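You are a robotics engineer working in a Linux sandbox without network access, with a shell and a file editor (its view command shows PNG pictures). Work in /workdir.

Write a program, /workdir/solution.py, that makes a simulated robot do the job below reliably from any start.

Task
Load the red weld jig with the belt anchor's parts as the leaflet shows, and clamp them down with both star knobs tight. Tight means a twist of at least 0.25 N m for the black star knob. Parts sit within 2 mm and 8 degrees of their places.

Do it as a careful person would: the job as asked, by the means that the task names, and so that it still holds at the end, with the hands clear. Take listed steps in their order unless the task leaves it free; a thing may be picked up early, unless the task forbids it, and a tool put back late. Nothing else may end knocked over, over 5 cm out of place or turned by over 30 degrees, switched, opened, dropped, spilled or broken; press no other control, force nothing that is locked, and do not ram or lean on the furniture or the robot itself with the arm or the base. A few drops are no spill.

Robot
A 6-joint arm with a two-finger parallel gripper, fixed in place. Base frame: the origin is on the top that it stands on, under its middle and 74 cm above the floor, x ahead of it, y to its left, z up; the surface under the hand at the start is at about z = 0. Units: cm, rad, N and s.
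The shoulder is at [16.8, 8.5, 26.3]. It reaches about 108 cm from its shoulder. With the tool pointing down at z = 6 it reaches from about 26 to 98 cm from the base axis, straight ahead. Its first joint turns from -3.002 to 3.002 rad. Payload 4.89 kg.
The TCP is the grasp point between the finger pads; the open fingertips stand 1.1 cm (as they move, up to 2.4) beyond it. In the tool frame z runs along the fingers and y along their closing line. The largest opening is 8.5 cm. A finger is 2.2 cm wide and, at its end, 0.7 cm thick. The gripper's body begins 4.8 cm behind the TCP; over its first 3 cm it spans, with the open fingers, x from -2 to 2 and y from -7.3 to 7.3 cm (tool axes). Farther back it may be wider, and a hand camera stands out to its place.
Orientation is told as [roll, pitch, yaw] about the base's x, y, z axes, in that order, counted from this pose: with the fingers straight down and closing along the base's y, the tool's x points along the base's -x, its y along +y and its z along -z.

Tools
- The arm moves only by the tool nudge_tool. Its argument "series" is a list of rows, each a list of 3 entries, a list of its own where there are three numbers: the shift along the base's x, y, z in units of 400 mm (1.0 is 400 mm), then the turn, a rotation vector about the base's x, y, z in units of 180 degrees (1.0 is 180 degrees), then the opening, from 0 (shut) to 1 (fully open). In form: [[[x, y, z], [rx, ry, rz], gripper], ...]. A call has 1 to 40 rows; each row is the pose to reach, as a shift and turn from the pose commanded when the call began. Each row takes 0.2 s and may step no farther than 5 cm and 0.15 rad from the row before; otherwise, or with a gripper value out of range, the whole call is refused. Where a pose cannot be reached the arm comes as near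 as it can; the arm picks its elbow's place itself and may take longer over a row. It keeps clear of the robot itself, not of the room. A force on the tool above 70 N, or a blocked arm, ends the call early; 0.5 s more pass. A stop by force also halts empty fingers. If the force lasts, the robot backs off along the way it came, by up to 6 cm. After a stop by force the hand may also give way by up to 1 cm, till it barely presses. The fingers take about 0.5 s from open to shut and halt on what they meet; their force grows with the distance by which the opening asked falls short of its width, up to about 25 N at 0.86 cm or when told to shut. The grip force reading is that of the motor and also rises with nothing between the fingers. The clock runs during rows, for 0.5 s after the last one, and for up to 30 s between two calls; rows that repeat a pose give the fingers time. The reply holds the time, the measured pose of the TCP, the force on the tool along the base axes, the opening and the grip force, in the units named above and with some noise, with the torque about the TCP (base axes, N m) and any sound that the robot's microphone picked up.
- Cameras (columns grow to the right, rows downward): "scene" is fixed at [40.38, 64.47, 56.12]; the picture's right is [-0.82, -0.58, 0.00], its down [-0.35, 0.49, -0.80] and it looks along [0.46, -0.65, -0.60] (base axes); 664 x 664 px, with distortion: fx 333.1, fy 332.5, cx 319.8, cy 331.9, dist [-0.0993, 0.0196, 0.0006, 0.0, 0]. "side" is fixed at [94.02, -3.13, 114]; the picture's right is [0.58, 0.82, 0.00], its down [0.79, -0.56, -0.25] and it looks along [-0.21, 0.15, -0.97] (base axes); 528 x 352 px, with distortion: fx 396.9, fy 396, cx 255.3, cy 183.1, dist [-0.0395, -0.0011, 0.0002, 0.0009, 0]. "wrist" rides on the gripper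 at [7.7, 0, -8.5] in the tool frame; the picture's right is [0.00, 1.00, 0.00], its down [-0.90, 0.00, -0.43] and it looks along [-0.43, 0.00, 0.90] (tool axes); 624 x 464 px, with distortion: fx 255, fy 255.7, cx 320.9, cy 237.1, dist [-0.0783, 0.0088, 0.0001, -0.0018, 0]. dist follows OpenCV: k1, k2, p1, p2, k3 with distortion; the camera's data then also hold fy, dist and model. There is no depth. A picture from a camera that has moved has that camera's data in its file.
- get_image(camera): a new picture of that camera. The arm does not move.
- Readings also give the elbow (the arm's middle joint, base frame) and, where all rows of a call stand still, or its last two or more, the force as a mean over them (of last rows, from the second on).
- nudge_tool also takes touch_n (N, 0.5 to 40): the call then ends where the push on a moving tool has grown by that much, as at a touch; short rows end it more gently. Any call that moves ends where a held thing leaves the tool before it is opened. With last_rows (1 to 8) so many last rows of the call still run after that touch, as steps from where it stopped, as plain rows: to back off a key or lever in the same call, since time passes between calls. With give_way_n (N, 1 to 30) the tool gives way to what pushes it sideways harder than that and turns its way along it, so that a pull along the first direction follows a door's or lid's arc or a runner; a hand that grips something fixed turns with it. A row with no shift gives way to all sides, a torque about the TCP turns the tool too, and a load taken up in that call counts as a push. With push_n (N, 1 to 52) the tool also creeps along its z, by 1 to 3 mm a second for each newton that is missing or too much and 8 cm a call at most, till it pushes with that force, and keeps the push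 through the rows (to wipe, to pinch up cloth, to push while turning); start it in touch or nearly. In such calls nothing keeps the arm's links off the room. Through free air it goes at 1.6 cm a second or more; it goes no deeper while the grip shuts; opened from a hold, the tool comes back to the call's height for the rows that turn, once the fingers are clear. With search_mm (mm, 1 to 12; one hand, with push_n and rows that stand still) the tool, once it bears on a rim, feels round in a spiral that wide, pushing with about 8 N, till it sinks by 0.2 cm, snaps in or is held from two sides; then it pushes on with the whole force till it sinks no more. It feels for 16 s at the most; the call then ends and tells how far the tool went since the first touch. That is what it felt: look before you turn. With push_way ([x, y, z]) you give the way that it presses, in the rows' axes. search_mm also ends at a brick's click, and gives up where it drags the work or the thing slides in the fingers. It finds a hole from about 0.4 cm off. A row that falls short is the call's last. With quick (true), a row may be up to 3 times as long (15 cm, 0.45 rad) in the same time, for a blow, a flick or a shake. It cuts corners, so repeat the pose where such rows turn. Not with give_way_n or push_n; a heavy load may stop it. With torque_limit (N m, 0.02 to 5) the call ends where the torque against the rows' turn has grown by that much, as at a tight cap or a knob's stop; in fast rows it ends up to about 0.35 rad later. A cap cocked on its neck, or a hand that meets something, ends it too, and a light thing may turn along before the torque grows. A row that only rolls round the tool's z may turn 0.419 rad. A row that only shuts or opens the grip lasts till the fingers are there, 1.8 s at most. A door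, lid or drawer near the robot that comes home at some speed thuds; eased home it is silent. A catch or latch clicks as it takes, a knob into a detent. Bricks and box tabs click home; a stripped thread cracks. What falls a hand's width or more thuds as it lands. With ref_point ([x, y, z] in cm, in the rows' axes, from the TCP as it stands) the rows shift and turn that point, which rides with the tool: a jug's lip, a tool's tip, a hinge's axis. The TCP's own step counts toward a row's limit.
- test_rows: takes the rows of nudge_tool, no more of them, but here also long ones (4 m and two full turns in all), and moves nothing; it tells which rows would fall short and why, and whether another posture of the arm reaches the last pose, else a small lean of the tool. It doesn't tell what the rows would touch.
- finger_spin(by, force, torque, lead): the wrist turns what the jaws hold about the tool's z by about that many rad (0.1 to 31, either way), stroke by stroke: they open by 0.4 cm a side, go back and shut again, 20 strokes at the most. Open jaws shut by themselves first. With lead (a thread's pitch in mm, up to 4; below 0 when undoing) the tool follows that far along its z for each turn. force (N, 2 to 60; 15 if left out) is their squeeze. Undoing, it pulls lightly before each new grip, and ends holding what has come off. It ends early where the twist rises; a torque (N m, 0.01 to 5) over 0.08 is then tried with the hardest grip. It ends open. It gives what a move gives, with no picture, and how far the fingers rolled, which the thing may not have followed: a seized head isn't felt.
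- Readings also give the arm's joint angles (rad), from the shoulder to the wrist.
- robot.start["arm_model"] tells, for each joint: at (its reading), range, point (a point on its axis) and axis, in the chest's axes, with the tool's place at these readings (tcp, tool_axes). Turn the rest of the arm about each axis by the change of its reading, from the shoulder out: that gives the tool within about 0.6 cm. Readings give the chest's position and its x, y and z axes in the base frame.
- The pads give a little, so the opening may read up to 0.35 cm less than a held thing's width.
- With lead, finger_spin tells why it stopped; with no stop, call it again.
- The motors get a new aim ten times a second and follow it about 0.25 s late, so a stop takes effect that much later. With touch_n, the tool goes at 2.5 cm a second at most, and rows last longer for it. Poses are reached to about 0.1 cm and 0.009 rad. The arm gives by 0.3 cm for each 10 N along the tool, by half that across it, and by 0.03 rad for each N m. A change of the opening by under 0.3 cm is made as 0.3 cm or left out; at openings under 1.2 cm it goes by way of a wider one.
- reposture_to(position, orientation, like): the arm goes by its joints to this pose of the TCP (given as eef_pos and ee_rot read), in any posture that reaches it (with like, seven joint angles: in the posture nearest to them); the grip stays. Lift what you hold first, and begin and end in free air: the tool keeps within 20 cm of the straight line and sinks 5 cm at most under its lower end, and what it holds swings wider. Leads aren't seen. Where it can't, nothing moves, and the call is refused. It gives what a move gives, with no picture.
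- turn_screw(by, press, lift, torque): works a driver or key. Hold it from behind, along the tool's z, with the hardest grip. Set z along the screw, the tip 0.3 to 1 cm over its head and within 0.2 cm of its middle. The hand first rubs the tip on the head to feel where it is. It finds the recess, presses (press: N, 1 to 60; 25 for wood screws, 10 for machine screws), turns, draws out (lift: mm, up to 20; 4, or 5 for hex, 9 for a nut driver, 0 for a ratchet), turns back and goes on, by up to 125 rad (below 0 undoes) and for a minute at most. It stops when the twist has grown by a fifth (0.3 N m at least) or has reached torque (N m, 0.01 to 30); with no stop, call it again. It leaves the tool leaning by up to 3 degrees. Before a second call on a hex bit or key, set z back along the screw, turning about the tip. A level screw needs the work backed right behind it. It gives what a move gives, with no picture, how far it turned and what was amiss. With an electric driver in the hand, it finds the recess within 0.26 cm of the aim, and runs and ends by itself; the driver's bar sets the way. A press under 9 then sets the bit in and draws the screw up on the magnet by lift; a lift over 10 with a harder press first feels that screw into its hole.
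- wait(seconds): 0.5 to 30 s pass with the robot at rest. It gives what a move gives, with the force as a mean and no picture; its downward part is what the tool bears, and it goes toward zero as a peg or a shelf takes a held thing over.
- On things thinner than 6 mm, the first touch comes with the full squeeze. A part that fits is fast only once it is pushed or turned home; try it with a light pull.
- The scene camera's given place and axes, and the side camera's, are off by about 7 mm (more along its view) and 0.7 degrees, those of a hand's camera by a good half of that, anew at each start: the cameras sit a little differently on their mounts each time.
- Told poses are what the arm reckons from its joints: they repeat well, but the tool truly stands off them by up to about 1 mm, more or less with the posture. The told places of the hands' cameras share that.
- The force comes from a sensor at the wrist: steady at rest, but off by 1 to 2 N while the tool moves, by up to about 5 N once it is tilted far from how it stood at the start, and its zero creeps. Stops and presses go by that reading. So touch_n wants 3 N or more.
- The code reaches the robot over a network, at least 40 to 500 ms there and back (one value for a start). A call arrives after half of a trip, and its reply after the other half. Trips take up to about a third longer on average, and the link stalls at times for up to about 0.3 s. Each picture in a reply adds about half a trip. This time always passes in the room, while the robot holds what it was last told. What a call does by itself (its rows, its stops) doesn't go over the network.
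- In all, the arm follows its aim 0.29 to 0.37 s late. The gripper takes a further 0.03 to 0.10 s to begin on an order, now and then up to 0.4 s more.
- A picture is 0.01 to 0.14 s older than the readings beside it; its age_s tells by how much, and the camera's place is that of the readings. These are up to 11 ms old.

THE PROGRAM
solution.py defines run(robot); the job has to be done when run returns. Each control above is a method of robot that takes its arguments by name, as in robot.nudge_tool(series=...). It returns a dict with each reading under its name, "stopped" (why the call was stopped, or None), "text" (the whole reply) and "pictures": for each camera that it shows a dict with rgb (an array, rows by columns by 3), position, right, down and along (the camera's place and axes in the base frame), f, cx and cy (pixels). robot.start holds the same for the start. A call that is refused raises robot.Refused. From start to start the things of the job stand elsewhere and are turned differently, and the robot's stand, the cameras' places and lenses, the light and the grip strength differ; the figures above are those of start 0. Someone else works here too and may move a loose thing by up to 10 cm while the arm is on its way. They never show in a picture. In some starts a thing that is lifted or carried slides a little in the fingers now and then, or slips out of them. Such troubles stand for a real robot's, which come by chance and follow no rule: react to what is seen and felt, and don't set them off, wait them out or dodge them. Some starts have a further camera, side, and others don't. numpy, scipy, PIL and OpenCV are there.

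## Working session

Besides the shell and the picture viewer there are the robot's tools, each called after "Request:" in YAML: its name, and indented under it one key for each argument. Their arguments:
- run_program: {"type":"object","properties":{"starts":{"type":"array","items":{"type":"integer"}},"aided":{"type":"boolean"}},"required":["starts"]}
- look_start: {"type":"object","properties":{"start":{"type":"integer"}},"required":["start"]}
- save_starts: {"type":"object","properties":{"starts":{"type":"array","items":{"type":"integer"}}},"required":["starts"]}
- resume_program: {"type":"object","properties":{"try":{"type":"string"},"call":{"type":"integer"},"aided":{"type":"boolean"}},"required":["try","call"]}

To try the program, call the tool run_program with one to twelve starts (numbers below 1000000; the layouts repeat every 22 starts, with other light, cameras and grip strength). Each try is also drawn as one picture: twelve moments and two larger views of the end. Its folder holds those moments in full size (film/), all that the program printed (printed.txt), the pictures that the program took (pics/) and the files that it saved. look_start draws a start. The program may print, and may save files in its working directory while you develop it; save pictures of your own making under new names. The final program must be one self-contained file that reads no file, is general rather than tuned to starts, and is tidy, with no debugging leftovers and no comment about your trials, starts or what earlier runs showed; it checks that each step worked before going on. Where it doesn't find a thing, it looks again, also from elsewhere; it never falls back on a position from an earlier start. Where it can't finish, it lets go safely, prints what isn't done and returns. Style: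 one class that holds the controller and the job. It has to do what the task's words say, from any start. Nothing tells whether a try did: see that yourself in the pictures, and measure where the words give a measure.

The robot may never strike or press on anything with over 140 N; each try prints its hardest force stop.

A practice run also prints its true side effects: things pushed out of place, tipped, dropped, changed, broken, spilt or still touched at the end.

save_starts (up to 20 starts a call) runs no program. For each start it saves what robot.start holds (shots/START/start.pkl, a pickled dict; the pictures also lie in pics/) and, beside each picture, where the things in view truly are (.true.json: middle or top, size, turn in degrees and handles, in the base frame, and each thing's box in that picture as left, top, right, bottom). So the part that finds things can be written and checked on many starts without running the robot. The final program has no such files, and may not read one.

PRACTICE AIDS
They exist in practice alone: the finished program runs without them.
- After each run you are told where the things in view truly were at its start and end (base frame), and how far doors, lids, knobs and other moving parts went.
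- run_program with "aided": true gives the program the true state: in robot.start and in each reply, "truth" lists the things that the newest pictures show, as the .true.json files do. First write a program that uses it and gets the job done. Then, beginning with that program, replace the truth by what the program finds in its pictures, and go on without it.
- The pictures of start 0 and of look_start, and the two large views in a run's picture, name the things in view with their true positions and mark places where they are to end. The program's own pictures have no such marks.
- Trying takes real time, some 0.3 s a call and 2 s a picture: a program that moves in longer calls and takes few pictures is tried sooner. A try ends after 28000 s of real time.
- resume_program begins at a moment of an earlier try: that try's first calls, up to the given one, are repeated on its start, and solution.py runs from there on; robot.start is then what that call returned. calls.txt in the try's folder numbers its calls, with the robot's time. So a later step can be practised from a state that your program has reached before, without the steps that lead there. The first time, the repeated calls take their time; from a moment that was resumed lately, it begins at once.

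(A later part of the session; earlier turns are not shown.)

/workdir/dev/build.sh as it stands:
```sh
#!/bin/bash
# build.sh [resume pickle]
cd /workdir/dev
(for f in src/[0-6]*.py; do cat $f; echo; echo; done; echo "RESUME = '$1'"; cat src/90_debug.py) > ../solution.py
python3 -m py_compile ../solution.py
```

```bash
cd /workdir && dev/build.sh && wc -l solution.py dev/src/*.py && ls runs | tail -20
```

```text
  1716 solution.py
    12 dev/src/00_head.py
   146 dev/src/10_geometry.py
   168 dev/src/20_models.py
    89 dev/src/30_arm.py
   202 dev/src/40_vision.py
   256 dev/src/45_detect.py
   304 dev/src/50_plan.py
   428 dev/src/60_job.py
    94 dev/src/90_debug.py
  3415 total
008_start7
008_start8
008_start9
009_start1
010_start1
010_start11
011_start1
012_start1
013_start11
013_start12
013_start13
014_start12
015_start12
016_start11
017_start14
017_start15
017_start16
017_start17
018_start15
019_start15
```

```bash
cd /workdir && cat dev/src/60_job.py
```

```text
# ----------------------------------------------------------------------------------------------
# The controller and the job
# ----------------------------------------------------------------------------------------------

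SURVEY = ((-36, 8), (-30, -10), (0, -10), (30, -10), (36, 8), (0, 8))
OUTSKIRTS = ((-48, -12), (-45, 22), (-25, 12), (0, -20), (25, 12), (45, 22), (48, -12), (-32, 36), (32, 36))
ALL_ROUND = np.arange(12) * np.pi / 6
STEEP = (0.1, -0.1, 0.3, -0.3, 0.5, -0.5, 0.7, -0.7)
OBLIQUE = (-0.35, -0.2, -0.5, 0, 0.7, -0.7, 0.5, 0.2)
TOUCH = 8.0
TRIES = 14
PITCH, TIGHT = 0.125, 0.5
# Sideways offsets in the jig's axes with which a part feels for its way in: across the channel first, then all round.
WIGGLES = [radius * heading(np.radians(angle))[:2] for radius, angles in (
    (0, [0]), (0.14, [270, 90]), (0.27, [270, 90]), (0.14, [150, 330, 210, 30]),
    (0.25, [180, 0, 120, 300, 240, 60, 150, 330, 210, 30])) for angle in angles]


class Trouble(Exception):
    """The job cannot go on."""


class Setback(Trouble):
    """A step did not work, but may be begun anew."""


class JigLoader:
    """Finds the parts with the hand's camera and loads them into the jig one by one."""

    def __init__(self, robot):
        self.robot = robot
        self.reading = robot.start
        self.told_mount = inv(self.tool) @ camera_pose(robot.start["pictures"]["wrist"])
        self.mount = self.told_mount
        self.gap = FULL_GAP
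        self.jig = self.leaflet = self.tint = self.held = None
        self.room = make_room()
        self.loose, self.loaded, self.lost = [], [], []

    # Moving

    @property
    def tool(self):
        frame = pose(*self.reading["eef_pos"])
        frame[:3, :3] = Rotation.from_euler("xyz", self.reading["ee_rot"]).as_matrix()
        return frame @ POINT_DOWN

    def things(self, but=None):
        return [obstacle(SHAPES[part.kind], part.place) for part in self.loose + self.loaded if part is not but]

    def follow(self, path, aim=None, **guard):
        """Runs the tool through the poses; tells whether it came to the last one.

        aim is the pose that was last commanded, needed where a contact holds the tool off it.
        """
        opening = 0.0 if self.held else self.gap / FULL_GAP
        for first in range(0, len(path), 40):
            stretch = path[first:first + 40]
            start = self.tool if aim is None else [aim, *path][first]
            rows = [[((step - start)[:3, 3] / 40).tolist(), (rotation_vector(step @ inv(start)) / np.pi).tolist(),
                     opening] for step in stretch]
            self.reading = self.robot.nudge_tool(series=rows, **guard)
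            if self.held and (self.reading["finger_gap"] < 0.1 or "left the tool" in str(self.reading["stopped"])):
                self.lose()
            if self.reading["stopped"] or norm((self.tool - stretch[-1])[:3, 3]) > 0.5:
                return False
        return True

    def move(self, path):
        """Follows a path that should be free; if the arm is stopped, it backs off and shuns that pose."""
        start = self.tool
        if not self.follow([*path, path[-1]]):
            reached = np.argmin([separation(step, self.tool) for step in path])
            self.room.shunned.append(path[min(reached + 1, len(path) - 1)])
            back = [start, *path[:reached]][:-4:-1]
            self.follow([*straight(self.tool, back[0]), *back[1:]])
            raise Setback("the arm stopped on its way")

    def set_gap(self, gap):
        self.gap = gap
        self.follow([self.tool])

    def travel(self, goal, gap=None):
        """Goes to a pose by a free way."""
        widest = self.held.width if self.held else max(self.gap, gap or 0)
        path = route(self.tool, goal, widest, self.room, self.things(), self.held)
        if path is None:
            self.room.shunned.append(goal)
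            raise Setback("there is no free way")
        self.gap = gap or self.gap
        self.move(path)

    # Looking

    def fixtures(self):
        return [(JIG, self.jig), (EASEL, self.leaflet), (STAND, np.eye(4))]

    def look(self):
        picture = self.robot.get_image(camera="wrist")["pictures"]["wrist"]
        tool = camera_pose(picture) @ inv(self.told_mount)
        view = make_view(picture, tool, self.mount, self.reading["finger_gap"])
        if self.leaflet is not None:
            read_bench(view, self.tint, self.jig, self.fixtures())
        return view

    def look_at(self, point, span, yaws=ALL_ROUND, leans=STEEP):
        """A view of the point from this far, or None if the arm can't get one."""
        now, options = joints_for(self.tool, False), []
        blockers = [thing.planes for thing in (self.room.stand, *self.room.furniture)]
        for yaw, (rank, lean) in product(yaws, enumerate(leans)):
            tool = pose(yaw=yaw) @ tilt(0, lean) @ POINT_DOWN
            tool = shifted(tool, point - apply(tool @ self.mount, span * unit(np.array([0, -0.2, 1]))))
            options.append((0.15 * abs(joints_for(tool, False) - now).sum() + 0.25 * rank, tool))
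        things = self.things()
        for _, tool in sorted(options, key=lambda option: option[0]):
            eye = (tool @ self.mount)[:3, 3]
            if (is_free(tool, FULL_GAP, self.room, things, margin=2.0)
                    and not any(hidden(planes, point[None] + UP, eye)[0] for planes in blockers)):
                self.travel(tool, FULL_GAP)
                return self.look()
        return None

    def find_bench(self):
        """Finds the jig and the leaflet from high up."""
        self.travel(raised(self.tool, 45, 6), FULL_GAP)
        for turn in (0, -0.3, 0.3, -0.7, 0.6, -1.1):
            self.travel(pose(*SHOULDER[:2], 0, turn) @ pose(54, -8, 56) @ tilt(0, 0.3) @ POINT_DOWN)
            overview = self.look()
            self.tint = wood_tint(overview)
            self.jig = find_jig(overview, self.tint)
            self.leaflet = None if self.jig is None else find_leaflet([overview], self.jig, self.tint)
            if self.leaflet is not None:
                self.room = make_room(self.jig, self.leaflet)
                return overview
        raise Setback("the jig and its leaflet are not in sight")

    def survey(self):
        """Fits the camera's mount to views of the jig from all sides, and finds the parts."""
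        views = [self.find_bench()]
        yaws = sorted(yaw_of(self.jig) + np.arange(4) * np.pi / 2,
                      key=lambda yaw: joints_for(pose(*self.jig[:2, 3], 18, yaw) @ POINT_DOWN, False)[5])
        middle = apply(self.jig, [0, -1, 2])
        views += filter(None, (self.look_at(middle, 27, (yaw, yaw - 0.3, yaw + 0.3), (0, 0.2, -0.2)) for yaw in yaws))
        self.fit_mount(views)
        bench = list(filter(None, (self.look_at(apply(self.jig, [*spot, 0]), 38) for spot in SURVEY)))
        self.fit_mount(views + bench)
        for view in bench:
            read_bench(view, self.tint, self.jig, self.fixtures())
        self.loose = find_parts(bench, self.missing(), [], toppled=False)

    def fit_mount(self, views):
        mount, jig, support = calibrate(views, self.mount, self.jig)
        if support < 0.4:
            raise Setback("the views of the jig do not agree")
        self.mount, self.jig = mount, jig
        for view in views:
            view.camera = view.tool @ self.mount
        self.leaflet = fit_resting(views, LEAFLET, self.leaflet, (10, 7, 5, 4, 3, 2, 2), spread=(2, 2, 0.1))[0]
        self.room = make_room(self.jig, self.leaflet)

    def missing(self):
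        """The kinds of the parts whose places are not known."""
        kinds = [kind for kind, _ in PLAN]
        for part in self.loose + self.loaded + [self.held] * bool(self.held):
            kinds.remove(part.kind)
        return kinds

    def forget(self, parts):
        """Notes that these parts have to be sought anew, first round the places where they were."""
        self.loose = [other for other in self.loose if not any(other is part for part in parts)]
        self.lost += [(part.kind, part.place[:3, 3]) for part in parts]

    def forget_gone(self, view, but=None):
        """Forgets the parts that the view no longer shows in their places; tells whether there were any."""
        gone = [part for part in self.loose
                if part is not but and is_gone(view, part, [other for other in self.loose if other is not part])]
        self.forget(gone)
        return bool(gone)

    def search(self, kind, around=None):
        """Looks over the bench, first round a point, till a missing part of this kind shows."""
        spots = [apply(self.jig, [*spot, 0]) for spot in SURVEY + OUTSKIRTS]
        if around is not None:
            spots = [around * [1, 1, 0], *sorted(spots, key=lambda spot: norm(spot - around))]
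        for spot in spots:
            first = kind in self.missing() and self.look_at(spot, 29, leans=OBLIQUE)
            if first:
                across = yaw_of(self.tool @ POINT_DOWN) + np.linspace(1.3, 2 * np.pi - 1.3, 9)
                views = [first, *filter(None, [self.look_at(spot, 29, across, OBLIQUE)])]
                for view in views:
                    self.forget_gone(view)
                found = find_parts(views, self.missing(), self.loose, toppled=True)
                self.loose += found
                if any(part.kind == kind for part in found):
                    return

    def find_lost(self):
        while self.lost:
            self.search(*self.lost[0])
            del self.lost[0]

    # Taking and setting down

    def plan_pick(self, kind, target):
        """The part of this kind that is best to take, else a neighbour that is in the way, with its grip."""
        if not any(part.kind == kind for part in self.loose):
            self.search(kind)
        parts = [part for part in self.loose if part.kind == kind]
        if not parts:
            raise Trouble(f"no {kind} is in sight")
        plans = [(part, choose_grip(part, target, self.room, self.things(but=part))) for part in parts]
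        if any(grip for _, grip in plans):
            return min((plan for plan in plans if plan[1]), key=lambda plan: plan[1].cost)
        outline_of = [obstacle(SHAPES[part.kind], part.place) for part in parts]
        gaps = [(clearance(obstacle(SHAPES[other.kind], other.place), outline_of, 7), other)
                for other in self.loose if other.kind != kind]
        for gap, other in sorted(gaps, key=lambda each: each[0]):
            grip = gap < 7 and choose_grip(other, None, self.room, self.things(but=other))
            if grip:
                return other, grip
        if not self.room.shunned:
            raise Trouble(f"the {kind} cannot be gripped")
        self.room.shunned.clear()
        raise Setback(f"no grip on the {kind} has worked")

    def pick(self, part, grip):
        """Takes a part up from the bench, after a close look at it and its neighbours."""
        self.travel(shifted(part.place @ inv(grip.hold), grip.lift.way * STAND_OFF), max(grip.lift.gap, 3.0))
        view = self.look()
        others = [other for other in self.loose if other is not part]
        seen = examine([view], [covered_by(view, others)], part.kind, part.place)
        if seen is None or seen.merit < SURE_MERIT:
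            self.forget([part])
            raise Setback(f"the {part.kind} is not where it was")
        part.place = seen.place
        grip.lift = way_out(grip, part, self.room, self.things(but=part))
        if self.forget_gone(view, but=part) or grip.lift is None:
            raise Setback(f"things round the {part.kind} have moved")
        tool, way, self.gap = part.place @ inv(grip.hold), grip.lift.way, grip.lift.gap
        above = shifted(tool, way * STAND_OFF)
        self.move([*straight(self.tool, above), *straight(above, shifted(tool, way * 5))])
        if self.follow([*straight(self.tool, tool, 0.4), tool], touch_n=TOUCH):
            self.set_gap(0.0)
            self.follow([self.tool] * 2)
            if max(grip.width - 0.45, 0.1) < self.reading["finger_gap"] < grip.width + 0.3:
                self.held, self.loose, grip.hold, grip.skew = grip, others, grip.squared, 0.0
                return self.move([*straight(self.tool, shifted(tool, way), 0.4), *straight(shifted(tool, way), above, 2)])
            self.set_gap(grip.lift.gap)
        self.room.shunned.append(tool)
        self.forget([part] + [other for other in others if norm((other.place - tool)[:2, 3]) < 14])
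        self.follow(straight(self.tool, above, 1.5))
        raise Setback(f"the fingers did not close on the {part.kind}")

    def let_go(self, gap):
        """Opens the fingers a little and draws the hand back."""
        self.held = None
        self.set_gap(gap)
        start = self.tool
        clear = shifted(start, UP * 2)
        self.follow([*straight(start, clear, 0.7), *straight(clear, shifted(start, UP * STAND_OFF), 2.5),
                     shifted(start, UP * STAND_OFF)])

    def park(self, target=None):
        """Sets the held part down on a free spot in easy reach, to take it anew."""
        grip = self.held
        tool = choose_parking(grip, self.tool[:3, 3], target, self.jig, self.room, self.things())
        if tool is None:
            raise Trouble("there is no free spot on the bench")
        self.travel(shifted(tool, UP * STAND_OFF))
        self.move(straight(self.tool, shifted(tool, UP * 4)))
        self.follow([*straight(self.tool, shifted(tool, UP * 0.8), 0.4),
                     *straight(shifted(tool, UP * 0.8), shifted(tool, -UP * 0.05), 0.15)], touch_n=5)
        self.let_go(min(grip.lift.gap + 1, FULL_GAP))
        self.lost.append((grip.kind, (tool @ grip.hold)[:3, 3]))

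    def lose(self):
        """Clears the hand after a slip and notes where to seek the part."""
        kind, gap = self.held.kind, self.reading["finger_gap"]
        self.lost.append((kind, self.tool[:3, 3]))
        self.let_go(min(gap + 0.8, FULL_GAP) * (gap > 0.1))
        raise Setback(f"the {kind} slipped from the fingers")

    # Loading

    def sight_jig(self, view):
        """The jig's place as this view shows it, so that the arm's own errors cancel."""
        covers = [(SHAPES[part.kind], part.place) for part in self.loaded]
        if self.held:
            covers.append((SHAPES[self.held.kind], view.tool @ self.held.hold))
        relative = inv(view.camera) @ self.jig
        x, support = fit_edges([view], JIG, lambda x: [relative @ pose(*x)], (0.1, 0.1, 0.05, 0.003),
                               (3, 2, 2, 1.5), covers)
        return self.jig @ pose(*x) if support > 0.4 and norm(x[:3]) < 0.4 else self.jig

    def lower(self, path, wiggles):
        """Follows a path down to its end; where the part catches, yields to the pin or tries a little aside."""
        aside, level, touch = np.zeros(3), np.inf, TOUCH if self.held.width > 1 else 0.75 * TOUCH
        self.follow(path, touch_n=touch)
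        while self.tool[2, 3] > path[-1][2, 3] + 0.67:
            rest = [step for step in path if step[2, 3] < self.tool[2, 3]]
            here = shifted(rest[0], UP * (self.tool - rest[0])[2, 3])
            if here[2, 3] < level - 0.7:
                level, yielded, untried = here[2, 3], (self.tool - here)[:3, 3], list(wiggles)
            if not untried:
                return False
            aim, aside = shifted(here, aside), yielded + self.jig[:3, :2] @ untried.pop(0)
            steps = [shifted(step, aside) for step in [*(shifted(here, UP * rise) for rise in (0.3, 0.3, 0.15, 0)), *rest]]
            self.follow([shifted(aim, UP * 0.2), *steps], aim, touch_n=touch)
        return True

    def catch_thread(self, path, wiggles):
        """Sets the held knob on its stud and turns it in a little; tells whether it then holds against a light pull."""
        last_steps = [step for step in path if step[2, 3] < path[-1][2, 3] + 1.9]
        for wiggle in wiggles:
            steps = [shifted(step, self.jig[:3, :2] @ wiggle) for step in last_steps]
            self.move(straight(self.tool, steps[0], 1.0))
            if self.follow(steps, touch_n=5):
                return False
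            knob = self.tool @ self.held.hold
            self.follow([knob @ pose(0, 0, -0.05 - PITCH * turn / (2 * np.pi), -turn) @ inv(self.held.hold)
                         for turn in np.arange(1, 12) * 0.14])
            if not self.follow(straight(self.tool, shifted(self.tool, UP * 0.6), 0.1), touch_n=5):
                return True
        return False

    def tighten(self, gap):
        """Centres the fingers on the knob that has caught its thread, and spins it tight."""
        knob, self.held = self.tool @ self.held.hold, None
        self.set_gap(gap)
        self.follow(straight(self.tool, pose(*knob[:2, 3], self.tool[2, 3], yaw_of(self.tool @ POINT_DOWN)) @ POINT_DOWN))
        for _ in range(5):
            self.reading = self.robot.finger_spin(by=25, lead=10 * PITCH, torque=TIGHT)
            if "rose to the torque" in self.reading["text"]:
                return
        self.let_go(gap)
        raise Trouble("the knob does not come tight")

    def insert(self, target):
        """Lowers the held part onto its pins; tells whether it came to its seat."""
        grip = self.held
        for wiggles in (WIGGLES[:9], WIGGLES, WIGGLES):
            entry = way_in(grip, self.jig @ target, self.room, self.things())
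            if entry is None:
                return False
            local = inv(self.jig) @ entry.place
            self.travel(shifted(entry.place, UP * (HOVER - local[2, 3])) @ inv(grip.hold))
            view = self.look()
            before = self.tool @ grip.hold
            grip.hold, support = fit_hold(view, self.mount, grip)
            if support < 0.3:
                return False
            if not same_place(grip.kind, before, self.tool @ grip.hold, 0.4):
                continue
            jig = self.sight_jig(view)
            path = [jig @ step @ inv(grip.hold) for step in descent(grip.kind, local)]
            self.move(straight(self.tool, path[0]))
            if (self.catch_thread if grip.kind == "knob" else self.lower)(path, wiggles):
                if grip.kind == "knob":
                    self.tighten(entry.gap)
                self.let_go(entry.gap)
                self.loaded.append(Record(kind=grip.kind, place=self.jig @ local))
                return True
            self.move(straight(self.tool, shifted(self.tool, UP * (path[0] - self.tool)[2, 3]), 1.0))
        return False

    def is_seated(self, part, view):
        """Whether the view shows the part in its place in the jig."""
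        jig = self.sight_jig(view)
        covers = [(JIG, jig), *((SHAPES[other.kind], other.place) for other in self.loaded if other is not part)]
        error, support = fit_seat(view, part.kind, jig @ inv(self.jig) @ part.place, covers)
        return support > 0.45 and norm(error[:3]) < 0.2 and (abs(error[3]) < 0.12 or part.kind in ("knob", "tube"))

    def check_seat(self, part):
        """Looks at a part that has just been loaded, from other sides too if it does not show at once."""
        if self.is_seated(part, self.look()):
            return
        for yaw in np.arange(4) * np.pi / 2:
            view = self.look_at(part.place[:3, 3], 22, yaw_of(self.jig) + yaw + np.array([0, 0.4, -0.4]))
            if view and self.is_seated(part, view):
                return
        raise Trouble(f"the {part.kind} is not in its seat")

    def load(self, kind, target):
        """Brings a part of this kind to its place, by way of the bench if it needs another grip."""
        if not self.held:
            self.find_lost()
            self.pick(*self.plan_pick(kind, self.jig @ target))
        wanted = self.held.kind == kind
        if not (wanted and self.held.direct and self.insert(target)):
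            self.park(self.jig @ target if wanted else None)
            raise Setback(f"the {kind} does not go in")

    # The job

    def persist(self, step, *arguments):
        """Runs a step, and begins it anew after each setback."""
        for tries_left in reversed(range(TRIES)):
            try:
                return step(*arguments)
            except Setback:
                if not tries_left:
                    raise

    def withdraw(self):
        """Sets down what is still held and takes the hand clear."""
        if self.held:
            self.park()
        self.travel(raised(self.tool, 28), FULL_GAP)

    def work(self):
        done = 0
        try:
            self.persist(self.survey)
            for kind, target in PLAN:
                self.room.shunned.clear()
                self.persist(self.load, kind, target)
                self.persist(self.check_seat, self.loaded[-1])
                done += 1
        except (Trouble, self.robot.Refused) as trouble:
            print(f"Stopped, as {trouble}. Not loaded:", ", ".join(kind for kind, _ in PLAN[done:]))
        try:
            self.persist(self.withdraw)
        except (Trouble, self.robot.Refused) as trouble:
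            print(f"The hand could not withdraw, as {trouble}.")


def run(robot):
    JigLoader(robot).work()
```

Request:
run_program:
  starts: [18,19,20,21]

```text
start 18: the program ran to its end; ended at 1316 s after 474 calls; force stops 0; side effects: none; picture: runs/020_start18/film.png
truly, at the start (base frame, cm): long channel middle [50.3, -32.6, 1.4], turned -9.0 degrees; deep doubler middle [25.8, -20.7, 2.1], turned 20.0 degrees; shallow closing plate middle [95.6, 0.1, 0.8], turned -161.0 degrees; copper backing block middle [31.9, -35.8, 0.7], turned 5.0 degrees; black bulkhead middle [29.6, -28.9, 2.0], turned -85.0 degrees; gold angle bracket middle [28.9, -7.0, 2.0], turned 50.0 degrees; crush tube middle [56.9, -5.1, 2.0], turned -143.0 degrees; square weld nut middle [36.2, -4.6, 0.5], turned -66.0 degrees; square weld nut middle [42.0, 0.8, 0.5], turned 3.0 degrees; yellow strap clamp middle [17.0, -6.7, 0.7], turned -88.0 degrees; copper backing block middle [85.3, -22.5, 0.7], turned 127.0 degrees; black bulkhead middle [80.2, -9.0, 2.0], turned 135.0 degrees; gold angle bracket middle [103.5, -18.2, 2.0], turned 59.0 degrees; crush tube middle [98.6, -29.0, 2.0], turned 70.0 degrees; square weld nut middle [100.5, -8.2, 0.5], turned -24.0 degrees; square weld nut middle [66.7, -1.2, 0.5], turned 168.0 degrees
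truly, at the end (base frame, cm): long channel middle [60.0, -15.5, 4.4], turned 180.0 degrees; deep doubler middle [60.0, -15.5, 5.4], turned 0.0 degrees; shallow closing plate middle [60.0, -15.5, 8.3], turned 180.0 degrees; copper backing block middle [50.6, -15.5, 2.3], turned 180.0 degrees; black bulkhead middle [67.6, -15.6, 5.3], turned 90.0 degrees; gold angle bracket middle [53.0, -10.5, 5.0], turned -180.0 degrees; crush tube middle [57.4, -15.5, 5.5], turned 114.0 degrees; square weld nut middle [67.0, -10.1, 3.7], turned -90.0 degrees; square weld nut middle [71.2, -15.5, 3.8], turned -180.0 degrees; yellow strap clamp middle [69.3, -20.9, 6.5], turned 0.0 degrees; copper backing block middle [69.4, -15.5, 2.3], turned 0.0 degrees; black bulkhead middle [52.4, -15.5, 5.3], turned -90.0 degrees; gold angle bracket middle [67.0, -10.5, 5.0], turned 179.0 degrees; crush tube middle [62.6, -15.5, 5.5], turned 40.0 degrees; square weld nut middle [53.0, -10.1, 3.7], turned 90.0 degrees; square weld nut middle [48.8, -15.5, 3.7], turned -180.0 degrees
Stopped, as the fingers did not close on the knob. Not loaded: knob
The hand could not withdraw, as there is no free way.

start 19: the program ran to its end; ended at 252 s after 111 calls; force stops 0; side effects: none; picture: runs/020_start19/film.png
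truly, at the start (base frame, cm): long channel middle [73.4, 5.3, 1.4], turned 48.0 degrees; deep doubler middle [48.6, -14.4, 2.1], turned -111.0 degrees; shallow closing plate middle [76.3, 45.5, 0.8], turned 176.0 degrees; copper backing block middle [45.0, -1.5, 0.7], turned -38.0 degrees; black bulkhead middle [41.6, -23.0, 2.0], turned -15.0 degrees; gold angle bracket middle [31.3, -15.1, 2.0], turned -62.0 degrees; crush tube middle [59.5, -3.1, 2.0], turned 49.0 degrees; square weld nut middle [60.0, -10.9, 0.5], turned -151.0 degrees; square weld nut middle [41.3, -5.9, 0.5], turned 160.0 degrees; yellow strap clamp middle [55.8, -6.1, 0.7], turned -135.0 degrees; copper backing block middle [99.3, 31.9, 0.7], turned -159.0 degrees; black bulkhead middle [70.6, 59.9, 2.0], turned -29.0 degrees; gold angle bracket middle [85.9, 36.8, 2.0], turned -122.0 degrees; crush tube middle [69.6, 34.8, 2.0], turned 70.0 degrees; square weld nut middle [93.1, 38.2, 0.5], turned -18.0 degrees; square weld nut middle [98.0, 40.2, 0.5], turned -56.0 degrees
truly, at the end (base frame, cm): long channel middle [73.4, 5.3, 1.4], turned 48.0 degrees; deep doubler middle [48.6, -14.4, 2.1], turned -111.0 degrees; shallow closing plate middle [76.3, 45.5, 0.8], turned 176.0 degrees; copper backing block middle [53.8, 10.7, 2.3], turned 45.0 degrees; black bulkhead middle [41.6, -23.0, 2.0], turned -15.0 degrees; gold angle bracket middle [31.3, -15.1, 2.0], turned -62.0 degrees; crush tube middle [59.5, -3.1, 2.0], turned 49.0 degrees; square weld nut middle [60.0, -10.9, 0.5], turned -151.0 degrees; square weld nut middle [41.3, -5.9, 0.5], turned 160.0 degrees; yellow strap clamp middle [55.8, -6.1, 0.7], turned -135.0 degrees; copper backing block middle [99.3, 31.9, 0.7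], turned -159.0 degrees; black bulkhead middle [70.6, 59.9, 2.0], turned -29.0 degrees; gold angle bracket middle [61.8, 46.9, 2.0], turned -92.0 degrees; crush tube middle [69.6, 34.8, 2.0], turned 70.0 degrees; square weld nut middle [93.1, 38.2, 0.5], turned -18.0 degrees; square weld nut middle [98.0, 40.2, 0.5], turned -56.0 degrees
Stopped, as the block cannot be gripped. Not loaded: block, channel, bracket, bracket, doubler, bulkhead, bulkhead, tube, tube, nut, nut, nut, nut, plate, strap, strap, knob, knob

start 20: the program ran to its end; ended at 345 s after 157 calls; force stops 0; side effects: none; picture: runs/020_start20/film.png
truly, at the start (base frame, cm): long channel middle [75.1, 9.6, 1.4], turned 50.0 degrees; deep doubler middle [38.8, 5.1, 2.1], turned 60.0 degrees; shallow closing plate middle [68.5, 49.6, 0.8], turned 111.0 degrees; copper backing block middle [44.1, -19.8, 0.7], turned -74.0 degrees; black bulkhead middle [46.3, -9.6, 2.0], turned -18.0 degrees; gold angle bracket middle [31.5, -18.2, 2.0], turned -51.0 degrees; crush tube middle [25.0, -3.2, 2.0], turned -116.0 degrees; square weld nut middle [53.0, -3.0, 0.5], turned 122.0 degrees; square weld nut middle [33.8, -6.1, 0.5], turned 94.0 degrees; yellow strap clamp middle [45.9, 20.1, 0.7], turned 142.0 degrees; copper backing block middle [65.3, 37.8, 0.7], turned -116.0 degrees; black bulkhead middle [94.2, 38.8, 2.0], turned 74.0 degrees; gold angle bracket middle [76.4, 56.1, 2.0], turned -162.0 degrees; crush tube middle [77.8, 33.9, 2.0], turned 100.0 degrees; square weld nut middle [96.5, 49.4, 0.5], turned -164.0 degrees; square weld nut middle [103.6, 33.3, 0.5], turned -12.0 degrees
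truly, at the end (base frame, cm): long channel middle [60.4, 17.3, 4.4], turned 45.0 degrees; deep doubler middle [60.4, 17.3, 5.4], turned 45.0 degrees; shallow closing plate middle [68.5, 49.6, 0.8], turned 111.0 degrees; copper backing block middle [53.8, 10.7, 2.3], turned 45.0 degrees; black bulkhead middle [55.0, 12.0, 5.3], turned -45.0 degrees; gold angle bracket middle [51.9, 16.0, 5.0], turned -135.0 degrees; crush tube middle [25.0, -3.2, 2.0], turned -116.0 degrees; square weld nut middle [53.0, -3.0, 0.5], turned 122.0 degrees; square weld nut middle [33.8, -6.1, 0.5], turned 94.0 degrees; yellow strap clamp middle [45.9, 20.1, 0.7], turned 142.0 degrees; copper backing block middle [67.1, 24.0, 2.3], turned -135.0 degrees; black bulkhead middle [94.2, 38.8, 2.0], turned 74.0 degrees; gold angle bracket middle [61.9, 25.8, 5.0], turned -135.0 degrees; crush tube middle [77.8, 33.9, 2.0], turned 100.0 degrees; square weld nut middle [96.5, 49.4, 0.5], turned -164.0 degrees; square weld nut middle [103.6, 33.3, 0.5], turned -12.0 degrees
Stopped, as the bulkhead cannot be gripped. Not loaded: bulkhead, tube, tube, nut, nut, nut, nut, plate, strap, strap, knob, knob

start 21: the program ran to its end; ended at 118 s after 52 calls; force stops 0; side effects: none; picture: runs/020_start21/film.png
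truly, at the start (base frame, cm): long channel middle [45.5, -53.1, 1.4], turned 95.0 degrees; deep doubler middle [19.7, -73.5, 2.1], turned -64.0 degrees; shallow closing plate middle [21.1, -31.5, 0.8], turned 76.0 degrees; copper backing block middle [46.5, -94.0, 0.7], turned -126.0 degrees; black bulkhead middle [23.7, -88.2, 2.0], turned 7.0 degrees; gold angle bracket middle [27.1, -95.6, 2.0], turned 155.0 degrees; crush tube middle [43.0, -76.0, 2.0], turned -40.0 degrees; square weld nut middle [52.9, -60.8, 0.5], turned -154.0 degrees; square weld nut middle [16.5, -88.3, 0.5], turned -79.0 degrees; yellow strap clamp middle [50.7, -72.7, 0.7], turned 30.0 degrees; copper backing block middle [36.2, -35.8, 0.7], turned -146.0 degrees; black bulkhead middle [43.8, -14.6, 2.0], turned -87.0 degrees; gold angle bracket middle [30.8, -10.9, 2.0], turned -80.0 degrees; crush tube middle [14.9, -23.2, 2.0], turned -59.0 degrees; square weld nut middle [10.1, -22.7, 0.5], turned 59.0 degrees; square weld nut middle [41.2, -22.1, 0.5], turned -31.0 degrees
truly, at the end (base frame, cm): long channel middle [45.5, -53.1, 1.4], turned 95.0 degrees; deep doubler middle [19.7, -73.5, 2.1], turned -64.0 degrees; shallow closing plate middle [21.1, -31.5, 0.8], turned 76.0 degrees; copper backing block middle [50.1, -102.0, 0.7], turned -131.0 degrees; black bulkhead middle [23.7, -88.2, 2.0], turned 7.0 degrees; gold angle bracket middle [27.1, -95.6, 2.0], turned 155.0 degrees; crush tube middle [43.0, -76.0, 2.0], turned -40.0 degrees; square weld nut middle [52.9, -60.8, 0.5], turned -154.0 degrees; square weld nut middle [16.5, -88.3, 0.5], turned -79.0 degrees; yellow strap clamp middle [50.7, -72.7, 0.7], turned 30.0 degrees; copper backing block middle [30.6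, -64.4, 2.3], turned 90.0 degrees; black bulkhead middle [43.8, -14.6, 2.0], turned -87.0 degrees; gold angle bracket middle [30.8, -10.9, 2.0], turned -80.0 degrees; crush tube middle [14.9, -23.2, 2.0], turned -59.0 degrees; square weld nut middle [10.1, -22.7, 0.5], turned 59.0 degrees; square weld nut middle [41.2, -22.1, 0.5], turned -31.0 degrees
Stopped, as the block cannot be gripped. Not loaded: block, channel, bracket, bracket, doubler, bulkhead, bulkhead, tube, tube, nut, nut, nut, nut, plate, strap, strap, knob, knob
```

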